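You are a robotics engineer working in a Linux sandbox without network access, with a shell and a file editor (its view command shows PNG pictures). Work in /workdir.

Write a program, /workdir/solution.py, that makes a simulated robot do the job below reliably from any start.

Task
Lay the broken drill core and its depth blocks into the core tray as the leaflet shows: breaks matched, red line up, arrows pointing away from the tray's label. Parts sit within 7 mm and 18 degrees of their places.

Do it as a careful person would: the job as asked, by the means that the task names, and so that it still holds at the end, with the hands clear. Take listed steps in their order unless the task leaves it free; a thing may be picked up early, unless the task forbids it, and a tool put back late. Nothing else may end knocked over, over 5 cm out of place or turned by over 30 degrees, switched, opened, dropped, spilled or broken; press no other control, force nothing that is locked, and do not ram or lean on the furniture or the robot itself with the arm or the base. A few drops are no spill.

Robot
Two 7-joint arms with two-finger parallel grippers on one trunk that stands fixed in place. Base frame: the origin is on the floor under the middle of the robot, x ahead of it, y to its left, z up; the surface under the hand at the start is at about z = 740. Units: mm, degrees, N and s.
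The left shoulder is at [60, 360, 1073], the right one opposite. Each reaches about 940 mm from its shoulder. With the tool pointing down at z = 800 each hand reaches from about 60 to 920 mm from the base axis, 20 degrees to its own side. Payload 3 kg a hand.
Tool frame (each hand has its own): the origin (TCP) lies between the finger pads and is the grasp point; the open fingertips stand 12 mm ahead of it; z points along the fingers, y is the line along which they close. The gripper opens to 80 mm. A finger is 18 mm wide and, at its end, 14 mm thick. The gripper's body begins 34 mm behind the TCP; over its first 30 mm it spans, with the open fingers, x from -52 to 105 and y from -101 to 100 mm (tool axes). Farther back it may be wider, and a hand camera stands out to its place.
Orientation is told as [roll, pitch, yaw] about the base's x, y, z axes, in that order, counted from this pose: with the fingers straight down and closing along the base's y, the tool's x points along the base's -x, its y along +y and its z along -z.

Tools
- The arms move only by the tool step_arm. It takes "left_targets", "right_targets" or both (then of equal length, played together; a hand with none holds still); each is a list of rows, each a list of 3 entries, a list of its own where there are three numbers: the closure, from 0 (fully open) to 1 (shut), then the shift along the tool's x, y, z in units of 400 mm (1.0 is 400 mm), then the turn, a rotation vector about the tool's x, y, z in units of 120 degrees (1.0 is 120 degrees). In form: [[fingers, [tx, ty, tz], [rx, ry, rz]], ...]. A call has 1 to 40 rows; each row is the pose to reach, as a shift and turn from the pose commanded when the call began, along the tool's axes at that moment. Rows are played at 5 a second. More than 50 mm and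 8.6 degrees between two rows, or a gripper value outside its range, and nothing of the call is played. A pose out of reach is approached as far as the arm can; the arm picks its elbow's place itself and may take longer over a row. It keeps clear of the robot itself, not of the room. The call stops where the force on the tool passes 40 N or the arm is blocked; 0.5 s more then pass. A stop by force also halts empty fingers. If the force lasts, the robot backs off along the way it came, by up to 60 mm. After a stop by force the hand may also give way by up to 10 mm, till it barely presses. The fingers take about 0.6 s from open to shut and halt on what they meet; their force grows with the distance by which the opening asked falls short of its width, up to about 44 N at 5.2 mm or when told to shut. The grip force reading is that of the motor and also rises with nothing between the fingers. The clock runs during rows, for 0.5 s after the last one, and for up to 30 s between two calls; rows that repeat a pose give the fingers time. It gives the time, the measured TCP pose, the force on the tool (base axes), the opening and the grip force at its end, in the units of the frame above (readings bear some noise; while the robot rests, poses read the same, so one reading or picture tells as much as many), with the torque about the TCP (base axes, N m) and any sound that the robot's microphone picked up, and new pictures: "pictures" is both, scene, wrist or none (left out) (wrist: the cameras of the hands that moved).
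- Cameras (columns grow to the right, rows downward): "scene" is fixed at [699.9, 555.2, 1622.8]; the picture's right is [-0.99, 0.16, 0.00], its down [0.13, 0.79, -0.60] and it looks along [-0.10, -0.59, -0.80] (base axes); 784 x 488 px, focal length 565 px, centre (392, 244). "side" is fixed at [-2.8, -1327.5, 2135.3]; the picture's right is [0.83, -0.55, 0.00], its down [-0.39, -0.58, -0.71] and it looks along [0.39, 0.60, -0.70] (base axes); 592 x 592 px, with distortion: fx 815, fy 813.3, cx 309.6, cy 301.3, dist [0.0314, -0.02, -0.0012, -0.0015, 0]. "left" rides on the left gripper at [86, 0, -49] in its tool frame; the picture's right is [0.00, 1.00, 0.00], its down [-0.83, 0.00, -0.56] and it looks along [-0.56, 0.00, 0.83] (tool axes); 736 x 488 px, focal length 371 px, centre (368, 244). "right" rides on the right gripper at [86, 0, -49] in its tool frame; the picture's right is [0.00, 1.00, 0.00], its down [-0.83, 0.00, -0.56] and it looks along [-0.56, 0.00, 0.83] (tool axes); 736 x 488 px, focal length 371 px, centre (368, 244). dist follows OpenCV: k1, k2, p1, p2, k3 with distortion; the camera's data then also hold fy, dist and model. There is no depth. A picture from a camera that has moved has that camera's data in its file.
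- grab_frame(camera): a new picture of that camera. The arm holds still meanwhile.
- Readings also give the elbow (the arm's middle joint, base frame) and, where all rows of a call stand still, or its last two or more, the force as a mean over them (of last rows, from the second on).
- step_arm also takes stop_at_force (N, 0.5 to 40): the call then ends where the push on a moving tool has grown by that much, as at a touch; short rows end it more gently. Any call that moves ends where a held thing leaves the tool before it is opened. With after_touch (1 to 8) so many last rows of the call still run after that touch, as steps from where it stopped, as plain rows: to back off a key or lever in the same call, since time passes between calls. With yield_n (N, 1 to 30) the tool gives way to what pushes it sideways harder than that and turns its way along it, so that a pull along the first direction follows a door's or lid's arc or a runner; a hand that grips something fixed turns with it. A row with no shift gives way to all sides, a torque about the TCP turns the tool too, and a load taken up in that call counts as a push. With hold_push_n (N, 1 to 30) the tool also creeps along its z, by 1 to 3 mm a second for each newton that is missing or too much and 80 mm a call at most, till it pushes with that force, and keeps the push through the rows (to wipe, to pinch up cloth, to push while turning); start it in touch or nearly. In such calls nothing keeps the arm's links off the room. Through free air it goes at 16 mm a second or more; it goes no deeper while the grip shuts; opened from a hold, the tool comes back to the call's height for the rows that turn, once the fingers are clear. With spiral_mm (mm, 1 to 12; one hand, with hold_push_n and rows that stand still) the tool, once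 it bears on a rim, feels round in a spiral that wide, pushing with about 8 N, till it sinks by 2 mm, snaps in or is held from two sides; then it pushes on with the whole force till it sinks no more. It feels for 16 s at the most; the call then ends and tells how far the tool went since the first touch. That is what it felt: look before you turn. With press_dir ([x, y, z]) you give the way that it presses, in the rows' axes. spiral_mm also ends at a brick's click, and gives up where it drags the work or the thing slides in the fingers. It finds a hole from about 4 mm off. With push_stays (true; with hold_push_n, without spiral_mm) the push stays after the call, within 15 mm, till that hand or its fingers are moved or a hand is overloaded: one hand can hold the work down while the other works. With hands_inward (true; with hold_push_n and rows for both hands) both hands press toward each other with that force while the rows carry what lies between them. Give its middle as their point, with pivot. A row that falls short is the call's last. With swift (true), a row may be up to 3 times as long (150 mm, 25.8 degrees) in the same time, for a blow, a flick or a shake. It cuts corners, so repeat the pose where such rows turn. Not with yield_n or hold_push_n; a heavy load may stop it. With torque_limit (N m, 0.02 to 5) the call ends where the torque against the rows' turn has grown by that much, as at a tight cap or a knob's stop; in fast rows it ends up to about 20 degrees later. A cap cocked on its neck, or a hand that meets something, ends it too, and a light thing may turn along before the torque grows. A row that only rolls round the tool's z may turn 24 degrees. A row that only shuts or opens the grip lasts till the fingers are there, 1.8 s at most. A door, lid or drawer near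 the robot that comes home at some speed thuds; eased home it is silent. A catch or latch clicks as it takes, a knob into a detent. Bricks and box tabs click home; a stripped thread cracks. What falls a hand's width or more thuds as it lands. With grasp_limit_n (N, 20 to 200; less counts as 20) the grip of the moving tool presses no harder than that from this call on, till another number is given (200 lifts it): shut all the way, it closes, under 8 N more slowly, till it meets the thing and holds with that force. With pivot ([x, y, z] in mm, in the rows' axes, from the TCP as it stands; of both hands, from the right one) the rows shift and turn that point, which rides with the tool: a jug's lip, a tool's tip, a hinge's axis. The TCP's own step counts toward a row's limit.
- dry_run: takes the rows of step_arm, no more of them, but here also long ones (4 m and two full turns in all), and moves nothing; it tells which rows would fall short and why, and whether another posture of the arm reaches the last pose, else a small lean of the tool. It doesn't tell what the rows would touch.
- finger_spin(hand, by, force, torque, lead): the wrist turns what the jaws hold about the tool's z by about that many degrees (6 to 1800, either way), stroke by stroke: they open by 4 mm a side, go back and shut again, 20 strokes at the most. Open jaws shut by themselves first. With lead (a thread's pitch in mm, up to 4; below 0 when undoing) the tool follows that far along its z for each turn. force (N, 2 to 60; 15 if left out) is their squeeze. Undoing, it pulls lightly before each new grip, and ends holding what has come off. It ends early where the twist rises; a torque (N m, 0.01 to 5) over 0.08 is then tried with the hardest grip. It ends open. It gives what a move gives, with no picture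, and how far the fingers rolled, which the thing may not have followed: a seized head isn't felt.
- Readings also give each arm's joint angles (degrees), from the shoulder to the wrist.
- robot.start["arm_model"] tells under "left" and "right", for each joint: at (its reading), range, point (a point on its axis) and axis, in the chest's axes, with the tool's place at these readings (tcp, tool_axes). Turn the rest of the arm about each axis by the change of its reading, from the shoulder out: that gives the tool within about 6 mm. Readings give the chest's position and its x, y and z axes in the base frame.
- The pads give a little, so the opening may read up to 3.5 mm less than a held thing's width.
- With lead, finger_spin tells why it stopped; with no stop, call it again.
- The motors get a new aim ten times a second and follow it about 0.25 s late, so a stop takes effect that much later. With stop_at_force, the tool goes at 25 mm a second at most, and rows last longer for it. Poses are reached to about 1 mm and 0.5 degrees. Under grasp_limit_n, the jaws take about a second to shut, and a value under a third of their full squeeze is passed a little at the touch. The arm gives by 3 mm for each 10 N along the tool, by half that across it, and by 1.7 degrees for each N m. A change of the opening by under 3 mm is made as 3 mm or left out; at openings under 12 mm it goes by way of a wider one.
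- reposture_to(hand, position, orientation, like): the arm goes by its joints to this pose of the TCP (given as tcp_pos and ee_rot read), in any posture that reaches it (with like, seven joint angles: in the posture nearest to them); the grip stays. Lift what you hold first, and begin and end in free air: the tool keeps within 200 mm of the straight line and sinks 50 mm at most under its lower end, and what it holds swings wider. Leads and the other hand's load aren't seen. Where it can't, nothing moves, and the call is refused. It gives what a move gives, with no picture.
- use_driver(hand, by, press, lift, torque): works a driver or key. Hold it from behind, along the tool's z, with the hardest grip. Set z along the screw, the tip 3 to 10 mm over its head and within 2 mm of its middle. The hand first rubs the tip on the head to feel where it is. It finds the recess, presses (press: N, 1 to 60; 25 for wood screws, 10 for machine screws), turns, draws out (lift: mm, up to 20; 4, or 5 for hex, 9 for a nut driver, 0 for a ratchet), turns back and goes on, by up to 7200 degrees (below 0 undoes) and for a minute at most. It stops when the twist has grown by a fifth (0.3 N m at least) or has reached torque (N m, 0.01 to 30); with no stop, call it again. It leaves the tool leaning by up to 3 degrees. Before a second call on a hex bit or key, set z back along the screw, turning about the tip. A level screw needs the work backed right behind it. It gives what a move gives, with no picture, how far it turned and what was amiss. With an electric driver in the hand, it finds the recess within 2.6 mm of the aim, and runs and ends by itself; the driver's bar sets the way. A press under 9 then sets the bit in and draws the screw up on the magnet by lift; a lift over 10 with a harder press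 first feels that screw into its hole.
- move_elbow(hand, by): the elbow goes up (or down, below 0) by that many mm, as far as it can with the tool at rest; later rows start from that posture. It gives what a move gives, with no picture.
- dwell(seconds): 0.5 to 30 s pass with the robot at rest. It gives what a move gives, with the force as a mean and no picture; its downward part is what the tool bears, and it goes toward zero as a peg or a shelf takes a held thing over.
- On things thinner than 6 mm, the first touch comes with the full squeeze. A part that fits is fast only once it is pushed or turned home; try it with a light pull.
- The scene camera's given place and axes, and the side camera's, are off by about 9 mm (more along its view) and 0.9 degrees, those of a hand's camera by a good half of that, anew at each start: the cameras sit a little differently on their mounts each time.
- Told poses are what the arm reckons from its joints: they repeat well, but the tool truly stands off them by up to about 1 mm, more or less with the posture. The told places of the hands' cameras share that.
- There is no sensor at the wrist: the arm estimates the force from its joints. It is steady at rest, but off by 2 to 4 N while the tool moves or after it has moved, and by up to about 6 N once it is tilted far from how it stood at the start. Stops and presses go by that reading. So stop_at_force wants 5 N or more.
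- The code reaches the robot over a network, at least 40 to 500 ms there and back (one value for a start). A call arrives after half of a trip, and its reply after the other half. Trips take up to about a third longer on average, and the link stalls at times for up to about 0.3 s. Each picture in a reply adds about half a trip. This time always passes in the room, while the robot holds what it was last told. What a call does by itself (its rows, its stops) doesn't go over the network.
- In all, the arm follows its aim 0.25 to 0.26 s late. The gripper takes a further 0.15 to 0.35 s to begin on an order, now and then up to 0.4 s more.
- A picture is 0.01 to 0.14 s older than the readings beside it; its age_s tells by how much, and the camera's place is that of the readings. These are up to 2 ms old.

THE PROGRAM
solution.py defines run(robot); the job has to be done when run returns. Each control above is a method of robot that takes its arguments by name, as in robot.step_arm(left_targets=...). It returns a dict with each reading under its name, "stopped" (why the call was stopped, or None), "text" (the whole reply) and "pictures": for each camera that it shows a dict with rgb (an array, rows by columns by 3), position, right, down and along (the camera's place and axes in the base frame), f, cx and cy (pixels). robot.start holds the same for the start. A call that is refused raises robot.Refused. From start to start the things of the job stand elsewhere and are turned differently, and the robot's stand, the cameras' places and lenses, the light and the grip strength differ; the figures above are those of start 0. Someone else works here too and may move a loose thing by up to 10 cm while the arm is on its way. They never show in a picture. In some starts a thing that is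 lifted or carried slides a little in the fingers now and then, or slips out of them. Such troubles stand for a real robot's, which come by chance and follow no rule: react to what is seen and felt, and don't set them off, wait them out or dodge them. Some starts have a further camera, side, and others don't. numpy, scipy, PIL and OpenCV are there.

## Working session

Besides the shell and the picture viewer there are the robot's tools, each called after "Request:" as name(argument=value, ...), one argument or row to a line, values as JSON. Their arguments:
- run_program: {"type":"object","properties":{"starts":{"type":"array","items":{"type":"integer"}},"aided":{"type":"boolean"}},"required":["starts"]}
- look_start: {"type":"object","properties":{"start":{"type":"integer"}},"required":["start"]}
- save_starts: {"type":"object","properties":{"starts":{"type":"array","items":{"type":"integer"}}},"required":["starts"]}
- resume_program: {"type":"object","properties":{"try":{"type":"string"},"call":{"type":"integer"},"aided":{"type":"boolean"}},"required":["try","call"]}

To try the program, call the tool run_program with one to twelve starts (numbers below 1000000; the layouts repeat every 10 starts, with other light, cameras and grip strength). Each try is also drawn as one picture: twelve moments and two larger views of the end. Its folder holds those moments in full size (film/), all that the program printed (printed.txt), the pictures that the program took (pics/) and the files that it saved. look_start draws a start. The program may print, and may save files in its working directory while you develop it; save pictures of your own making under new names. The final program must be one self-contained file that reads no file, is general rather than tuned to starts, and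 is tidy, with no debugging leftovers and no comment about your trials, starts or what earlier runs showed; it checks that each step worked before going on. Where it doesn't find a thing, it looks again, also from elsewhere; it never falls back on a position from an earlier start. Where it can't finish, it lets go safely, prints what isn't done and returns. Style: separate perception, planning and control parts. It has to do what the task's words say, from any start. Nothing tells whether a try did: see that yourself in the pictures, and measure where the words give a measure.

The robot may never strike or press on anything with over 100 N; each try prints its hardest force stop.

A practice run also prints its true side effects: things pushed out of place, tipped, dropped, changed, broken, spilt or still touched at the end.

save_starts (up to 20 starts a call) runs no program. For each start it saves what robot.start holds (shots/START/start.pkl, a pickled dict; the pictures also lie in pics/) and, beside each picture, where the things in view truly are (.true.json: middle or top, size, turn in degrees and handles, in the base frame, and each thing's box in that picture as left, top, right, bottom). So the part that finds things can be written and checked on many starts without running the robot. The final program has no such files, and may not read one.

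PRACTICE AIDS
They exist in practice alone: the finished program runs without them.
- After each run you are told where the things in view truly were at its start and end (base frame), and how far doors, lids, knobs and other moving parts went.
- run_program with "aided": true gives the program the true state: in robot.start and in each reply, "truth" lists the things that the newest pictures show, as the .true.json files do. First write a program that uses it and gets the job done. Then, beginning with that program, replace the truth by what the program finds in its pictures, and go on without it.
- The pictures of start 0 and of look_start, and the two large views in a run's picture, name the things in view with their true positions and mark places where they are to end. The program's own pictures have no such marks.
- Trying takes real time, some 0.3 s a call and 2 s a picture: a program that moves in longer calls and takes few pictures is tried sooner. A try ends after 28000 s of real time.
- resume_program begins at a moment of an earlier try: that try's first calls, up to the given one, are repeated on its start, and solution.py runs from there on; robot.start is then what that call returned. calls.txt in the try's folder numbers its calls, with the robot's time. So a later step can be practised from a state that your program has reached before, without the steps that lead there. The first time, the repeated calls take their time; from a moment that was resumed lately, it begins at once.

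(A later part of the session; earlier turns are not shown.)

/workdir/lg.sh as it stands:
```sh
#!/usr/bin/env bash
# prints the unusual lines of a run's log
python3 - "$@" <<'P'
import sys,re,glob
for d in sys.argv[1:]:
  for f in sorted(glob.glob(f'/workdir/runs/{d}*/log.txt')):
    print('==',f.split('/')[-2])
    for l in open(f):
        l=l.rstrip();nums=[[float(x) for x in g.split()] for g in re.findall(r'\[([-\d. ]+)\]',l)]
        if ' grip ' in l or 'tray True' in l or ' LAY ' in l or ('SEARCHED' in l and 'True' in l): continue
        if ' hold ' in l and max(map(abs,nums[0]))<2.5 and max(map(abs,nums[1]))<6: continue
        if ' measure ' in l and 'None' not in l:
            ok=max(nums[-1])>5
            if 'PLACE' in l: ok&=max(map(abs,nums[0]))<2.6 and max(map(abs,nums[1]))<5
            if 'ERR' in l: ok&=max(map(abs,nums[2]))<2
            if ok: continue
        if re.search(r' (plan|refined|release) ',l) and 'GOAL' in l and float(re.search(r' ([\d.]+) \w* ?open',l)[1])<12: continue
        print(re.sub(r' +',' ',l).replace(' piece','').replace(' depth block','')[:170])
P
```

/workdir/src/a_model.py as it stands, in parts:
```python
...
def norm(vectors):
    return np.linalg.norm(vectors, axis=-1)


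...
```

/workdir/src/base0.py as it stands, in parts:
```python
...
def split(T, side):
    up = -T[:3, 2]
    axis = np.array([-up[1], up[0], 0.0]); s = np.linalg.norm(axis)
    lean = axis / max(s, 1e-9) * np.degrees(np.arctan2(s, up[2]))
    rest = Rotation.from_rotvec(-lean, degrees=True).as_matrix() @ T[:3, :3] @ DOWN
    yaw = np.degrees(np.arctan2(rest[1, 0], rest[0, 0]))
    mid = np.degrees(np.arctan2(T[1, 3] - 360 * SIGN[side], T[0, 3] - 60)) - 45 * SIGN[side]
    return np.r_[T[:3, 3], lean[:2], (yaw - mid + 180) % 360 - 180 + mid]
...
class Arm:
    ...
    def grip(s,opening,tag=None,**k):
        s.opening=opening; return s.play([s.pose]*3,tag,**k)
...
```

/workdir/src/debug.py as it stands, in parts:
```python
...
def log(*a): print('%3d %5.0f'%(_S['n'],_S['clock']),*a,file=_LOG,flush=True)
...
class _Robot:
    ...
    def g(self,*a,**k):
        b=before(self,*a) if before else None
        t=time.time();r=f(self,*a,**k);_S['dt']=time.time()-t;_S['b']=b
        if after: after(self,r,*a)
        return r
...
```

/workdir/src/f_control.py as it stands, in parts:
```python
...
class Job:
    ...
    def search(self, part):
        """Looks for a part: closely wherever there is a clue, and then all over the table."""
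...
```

Request:
run_program(
  starts=[54,55,56,57,58,59],
)

```text
start 54: the program ran to its end; ended at 801 s after 369 calls; force stops 0; side effects: none; picture: runs/023_start54/film.png
truly, at the start (base frame, mm): yellow depth block middle [581.0, -176.0, 760.0], turned -174.0 degrees; short laterite piece middle [550.0, -373.0, 758.0], turned -57.0 degrees; long laterite piece middle [861.0, 276.0, 758.0], turned -123.0 degrees; short sandstone piece middle [648.0, 172.0, 766.0], turned 90.0 degrees; long sandstone piece middle [637.0, -600.0, 758.0], turned -27.0 degrees; green depth block middle [581.0, -10.0, 760.0], turned -46.0 degrees; long marl piece middle [648.0, 298.0, 766.0], turned -90.0 degrees; short marl piece middle [858.0, -456.0, 758.0], turned 82.0 degrees; long limestone piece middle [865.0, -376.0, 758.0], turned 2.0 degrees; short limestone piece middle [561.0, 143.0, 758.0], turned 155.0 degrees; red depth block middle [546.0, -73.0, 760.0], turned -156.0 degrees; short basalt piece middle [558.0, -460.0, 758.0], turned -90.0 degrees; long basalt piece middle [716.0, 183.0, 766.0], turned -90.0 degrees; short granite piece middle [784.0, 317.0, 766.0], turned 90.0 degrees; long granite piece middle [768.0, -355.0, 766.0], turned -90.0 degrees; white depth block middle [542.0, -230.0, 760.0], turned -86.0 degrees
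truly, at the end (base frame, mm): yellow depth block middle [772.0, 33.0, 765.0], turned -90.0 degrees; short laterite piece middle [774.0, -10.0, 763.0], turned -90.0 degrees; long laterite piece middle [774.0, -77.0, 763.0], turned -90.0 degrees; short sandstone piece middle [773.0, -149.0, 763.0], turned -90.0 degrees; long sandstone piece middle [773.0, -212.0, 763.0], turned -90.0 degrees; green depth block middle [715.0, 33.0, 765.0], turned 90.0 degrees; long marl piece middle [715.0, -24.0, 763.0], turned -90.0 degrees; short marl piece middle [715.0, -91.0, 763.0], turned -90.0 degrees; long limestone piece middle [714.0, -163.0, 763.0], turned -90.0 degrees; short limestone piece middle [714.0, -230.0, 763.0], turned -90.0 degrees; red depth block middle [657.0, 34.0, 765.0], turned 90.0 degrees; short basalt piece middle [656.0, -8.0, 763.0], turned -90.0 degrees; long basalt piece middle [658.0, -72.0, 763.0], turned -90.0 degrees; short granite piece middle [656.0, -132.0, 763.0], turned -90.0 degrees; long granite piece middle [658.0, -200.0, 763.0], turned -90.0 degrees; white depth block middle [657.0, -252.0, 765.0], turned -90.0 degrees

start 55: the program ran to its end; ended at 748 s after 351 calls; force stops 0; side effects: none; picture: runs/023_start55/film.png
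truly, at the start (base frame, mm): yellow depth block middle [565.0, -202.0, 760.0], turned -7.0 degrees; short laterite piece middle [581.0, -748.0, 758.0], turned -174.0 degrees; long laterite piece middle [895.0, 81.0, 758.0], turned 19.0 degrees; short sandstone piece middle [557.0, -74.0, 758.0], turned 178.0 degrees; long sandstone piece middle [700.0, -620.0, 766.0], turned -90.0 degrees; green depth block middle [570.0, -151.0, 760.0], turned 103.0 degrees; long marl piece middle [632.0, 121.0, 766.0], turned -90.0 degrees; short marl piece middle [891.0, -641.0, 758.0], turned 95.0 degrees; long limestone piece middle [632.0, -626.0, 766.0], turned 90.0 degrees; short limestone piece middle [900.0, 191.0, 758.0], turned 58.0 degrees; red depth block middle [561.0, -656.0, 760.0], turned -104.0 degrees; short basalt piece middle [700.0, -497.0, 766.0], turned -90.0 degrees; long basalt piece middle [570.0, 162.0, 758.0], turned 65.0 degrees; short granite piece middle [652.0, 250.0, 758.0], turned 33.0 degrees; long granite piece middle [555.0, -531.0, 758.0], turned 121.0 degrees; white depth block middle [559.0, 78.0, 760.0], turned -66.0 degrees
truly, at the end (base frame, mm): yellow depth block middle [774.0, -118.0, 765.0], turned -90.0 degrees; short laterite piece middle [773.0, -161.0, 763.0], turned -90.0 degrees; long laterite piece middle [773.0, -229.0, 763.0], turned -90.0 degrees; short sandstone piece middle [773.0, -299.0, 763.0], turned -90.0 degrees; long sandstone piece middle [774.0, -365.0, 763.0], turned -90.0 degrees; green depth block middle [715.0, -118.0, 765.0], turned 90.0 degrees; long marl piece middle [715.0, -175.0, 763.0], turned -90.0 degrees; short marl piece middle [716.0, -242.0, 763.0], turned -90.0 degrees; long limestone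 piece middle [715.0, -314.0, 763.0], turned -89.0 degrees; short limestone piece middle [714.0, -380.0, 763.0], turned -90.0 degrees; red depth block middle [657.0, -118.0, 765.0], turned 90.0 degrees; short basalt piece middle [656.0, -158.0, 763.0], turned -90.0 degrees; long basalt piece middle [657.0, -223.0, 763.0], turned -90.0 degrees; short granite piece middle [656.0, -283.0, 763.0], turned -90.0 degrees; long granite piece middle [657.0, -350.0, 763.0], turned -90.0 degrees; white depth block middle [657.0, -403.0, 765.0], turned -90.0 degrees

start 56: the program ran to its end; ended at 704 s after 326 calls; force stops 0; side effects: none; picture: runs/023_start56/film.png
truly, at the start (base frame, mm): yellow depth block middle [586.0, -280.0, 760.0], turned -35.0 degrees; short laterite piece middle [893.0, -457.0, 758.0], turned 47.0 degrees; long laterite piece middle [643.0, 342.0, 758.0], turned -17.0 degrees; short sandstone piece middle [568.0, -102.0, 758.0], turned -13.0 degrees; long sandstone piece middle [700.0, -520.0, 766.0], turned -90.0 degrees; green depth block middle [589.0, -8.0, 760.0], turned -93.0 degrees; long marl piece middle [544.0, 90.0, 758.0], turned 98.0 degrees; short marl piece middle [768.0, -539.0, 766.0], turned -90.0 degrees; long limestone piece middle [548.0, -422.0, 758.0], turned 168.0 degrees; short limestone piece middle [543.0, 221.0, 758.0], turned 178.0 degrees; red depth block middle [528.0, -262.0, 760.0], turned 28.0 degrees; short basalt piece middle [700.0, -397.0, 766.0], turned -90.0 degrees; long basalt piece middle [700.0, 106.0, 766.0], turned -90.0 degrees; short granite piece middle [802.0, 342.0, 758.0], turned -107.0 degrees; long granite piece middle [612.0, -605.0, 758.0], turned 164.0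 degrees; white depth block middle [541.0, -174.0, 760.0], turned 146.0 degrees
truly, at the end (base frame, mm): yellow depth block middle [772.0, -17.0, 765.0], turned -90.0 degrees; short laterite piece middle [774.0, -62.0, 763.0], turned -90.0 degrees; long laterite piece middle [773.0, -130.0, 763.0], turned -90.0 degrees; short sandstone piece middle [773.0, -200.0, 763.0], turned -90.0 degrees; long sandstone piece middle [774.0, -265.0, 763.0], turned -90.0 degrees; green depth block middle [716.0, -18.0, 765.0], turned 90.0 degrees; long marl piece middle [715.0, -75.0, 763.0], turned -90.0 degrees; short marl piece middle [715.0, -141.0, 763.0], turned -90.0 degrees; long limestone piece middle [715.0, -213.0, 763.0], turned -90.0 degrees; short limestone piece middle [715.0, -280.0, 763.0], turned -90.0 degrees; red depth block middle [656.0, -20.0, 765.0], turned 90.0 degrees; short basalt piece middle [657.0, -59.0, 763.0], turned -90.0 degrees; long basalt piece middle [657.0, -122.0, 763.0], turned -90.0 degrees; short granite piece middle [657.0, -183.0, 763.0], turned -90.0 degrees; long granite piece middle [656.0, -251.0, 763.0], turned -90.0 degrees; white depth block middle [658.0, -303.0, 765.0], turned -90.0 degrees

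start 57: the program ran to its end; ended at 699 s after 307 calls; force stops 0; side effects: none; picture: runs/023_start57/film.png
truly, at the start (base frame, mm): yellow depth block middle [552.0, -144.0, 760.0], turned 154.0 degrees; short laterite piece middle [549.0, -389.0, 758.0], turned -38.0 degrees; long laterite piece middle [548.0, 293.0, 758.0], turned -125.0 degrees; short sandstone piece middle [537.0, 156.0, 758.0], turned -127.0 degrees; long sandstone piece middle [548.0, -486.0, 758.0], turned -52.0 degrees; green depth block middle [541.0, -53.0, 760.0], turned -92.0 degrees; long marl piece middle [632.0, 221.0, 766.0], turned -90.0 degrees; short marl piece middle [877.0, -532.0, 758.0], turned -83.0 degrees; long limestone piece middle [632.0, -526.0, 766.0], turned 90.0 degrees; short limestone piece middle [858.0, 323.0, 758.0], turned 88.0 degrees; red depth block middle [564.0, 39.0, 760.0], turned 5.0 degrees; short basalt piece middle [700.0, -397.0, 766.0], turned -90.0 degrees; long basalt piece middle [700.0, 106.0, 766.0], turned -90.0 degrees; short granite piece middle [768.0, 240.0, 766.0], turned 90.0 degrees; long granite piece middle [768.0, -405.0, 766.0], turned -90.0 degrees; white depth block middle [548.0, -266.0, 760.0], turned 92.0 degrees
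truly, at the end (base frame, mm): yellow depth block middle [772.0, -17.0, 765.0], turned 90.0 degrees; short laterite piece middle [772.0, -61.0, 763.0], turned -90.0 degrees; long laterite piece middle [773.0, -127.0, 763.0], turned -90.0 degrees; short sandstone piece middle [772.0, -198.0, 763.0], turned -90.0 degrees; long sandstone piece middle [772.0, -263.0, 763.0], turned -90.0 degrees; green depth block middle [714.0, -17.0, 765.0], turned -90.0 degrees; long marl piece middle [714.0, -75.0, 763.0], turned -90.0 degrees; short marl piece middle [714.0, -141.0, 763.0], turned -90.0 degrees; long limestone piece middle [715.0, -214.0, 763.0], turned -91.0 degrees; short limestone piece middle [715.0, -280.0, 763.0], turned -90.0 degrees; red depth block middle [656.0, -16.0, 765.0], turned -90.0 degrees; short basalt piece middle [657.0, -58.0, 763.0], turned -90.0 degrees; long basalt piece middle [657.0, -122.0, 763.0], turned -90.0 degrees; short granite piece middle [657.0, -183.0, 763.0], turned -90.0 degrees; long granite piece middle [656.0, -250.0, 763.0], turned -90.0 degrees; white depth block middle [657.0, -302.0, 765.0], turned 90.0 degrees

start 58: the program ran to its end; ended at 1058 s after 459 calls; force stops 0; side effects: none; picture: runs/023_start58/film.png
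truly, at the start (base frame, mm): yellow depth block middle [592.0, -19.0, 760.0], turned -16.0 degrees; short laterite piece middle [560.0, -237.0, 758.0], turned 165.0 degrees; long laterite piece middle [782.0, 230.0, 766.0], turned -87.0 degrees; short sandstone piece middle [562.0, 103.0, 758.0], turned 60.0 degrees; long sandstone piece middle [700.0, -419.0, 766.0], turned -90.0 degrees; green depth block middle [577.0, -87.0, 760.0], turned -150.0 degrees; long marl piece middle [872.0, 279.0, 758.0], turned -92.0 degrees; short marl piece middle [846.0, -437.0, 758.0], turned 88.0 degrees; long limestone piece middle [632.0, -426.0, 766.0], turned 90.0 degrees; short limestone piece middle [541.0, 237.0, 758.0], turned 17.0 degrees; red depth block middle [551.0, -142.0, 760.0], turned -77.0 degrees; short basalt piece middle [551.0, -416.0, 758.0], turned 65.0 degrees; long basalt piece middle [715.0, 221.0, 766.0], turned -87.0 degrees; short granite piece middle [775.0, 359.0, 766.0], turned 93.0 degrees; long granite piece middle [769.0, -280.0, 766.0], turned 90.0 degrees; white depth block middle [542.0, -314.0, 760.0], turned 55.0 degrees
truly, at the end (base frame, mm): yellow depth block middle [773.0, 83.0, 765.0], turned 90.0 degrees; short laterite piece middle [773.0, 40.0, 763.0], turned -90.0 degrees; long laterite piece middle [774.0, -28.0, 763.0], turned -90.0 degrees; short sandstone piece middle [772.0, -100.0, 763.0], turned -90.0 degrees; long sandstone piece middle [773.0, -163.0, 763.0], turned -90.0 degrees; green depth block middle [715.0, 84.0, 765.0], turned 90.0 degrees; long marl piece middle [715.0, 25.0, 763.0], turned -90.0 degrees; short marl piece middle [715.0, -40.0, 763.0], turned -90.0 degrees; long limestone piece middle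 [715.0, -113.0, 763.0], turned -89.0 degrees; short limestone piece middle [716.0, -179.0, 763.0], turned -90.0 degrees; red depth block middle [658.0, 83.0, 765.0], turned -90.0 degrees; short basalt piece middle [656.0, 42.0, 763.0], turned -90.0 degrees; long basalt piece middle [657.0, -22.0, 763.0], turned -90.0 degrees; short granite piece middle [656.0, -83.0, 763.0], turned -90.0 degrees; long granite piece middle [657.0, -149.0, 763.0], turned -90.0 degrees; white depth block middle [657.0, -202.0, 765.0], turned 90.0 degrees

start 59: the program ran to its end; ended at 1195 s after 534 calls; force stops 1, the hardest at 40 N; side effects: none; picture: runs/023_start59/film.png
truly, at the start (base frame, mm): yellow depth block middle [543.0, -304.0, 760.0], turned -26.0 degrees; short laterite piece middle [632.0, -300.0, 766.0], turned -90.0 degrees; long laterite piece middle [557.0, 162.0, 758.0], turned -108.0 degrees; short sandstone piece middle [632.0, 195.0, 766.0], turned 90.0 degrees; long sandstone piece middle [700.0, -420.0, 766.0], turned -90.0 degrees; green depth block middle [553.0, 55.0, 760.0], turned -25.0 degrees; long marl piece middle [687.0, 446.0, 758.0], turned 108.0 degrees; short marl piece middle [951.0, -344.0, 758.0], turned -109.0 degrees; long limestone piece middle [546.0, -460.0, 758.0], turned -123.0 degrees; short limestone piece middle [545.0, 309.0, 758.0], turned -86.0 degrees; red depth block middle [569.0, -208.0, 760.0], turned 47.0 degrees; short basalt piece middle [547.0, -118.0, 758.0], turned -107.0 degrees; long basalt piece middle [921.0, 272.0, 758.0], turned -88.0 degrees; short granite piece middle [850.0, 192.0, 758.0], turned 178.0 degrees; long granite piece middle [768.0, -306.0, 766.0], turned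 -90.0 degrees; white depth block middle [561.0, -16.0, 760.0], turned -38.0 degrees
truly, at the end (base frame, mm): yellow depth block middle [773.0, 83.0, 765.0], turned 90.0 degrees; short laterite piece middle [773.0, 39.0, 763.0], turned -90.0 degrees; long laterite piece middle [773.0, -27.0, 763.0], turned -90.0 degrees; short sandstone piece middle [772.0, -99.0, 763.0], turned -90.0 degrees; long sandstone piece middle [773.0, -163.0, 763.0], turned -90.0 degrees; green depth block middle [714.0, 83.0, 765.0], turned 90.0 degrees; long marl piece middle [714.0, 24.0, 763.0], turned -90.0 degrees; short marl piece middle [716.0, -42.0, 763.0], turned -90.0 degrees; long limestone piece middle [715.0, -113.0, 763.0], turned -90.0 degrees; short limestone piece middle [715.0, -181.0, 763.0], turned -90.0 degrees; red depth block middle [656.0, 84.0, 765.0], turned 90.0 degrees; short basalt piece middle [656.0, 42.0, 763.0], turned -90.0 degrees; long basalt piece middle [657.0, -22.0, 763.0], turned -90.0 degrees; short granite piece middle [657.0, -84.0, 763.0], turned -90.0 degrees; long granite piece middle [656.0, -150.0, 763.0], turned -90.0 degrees; white depth block middle [657.0, -203.0, 765.0], turned 90.0 degrees
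```

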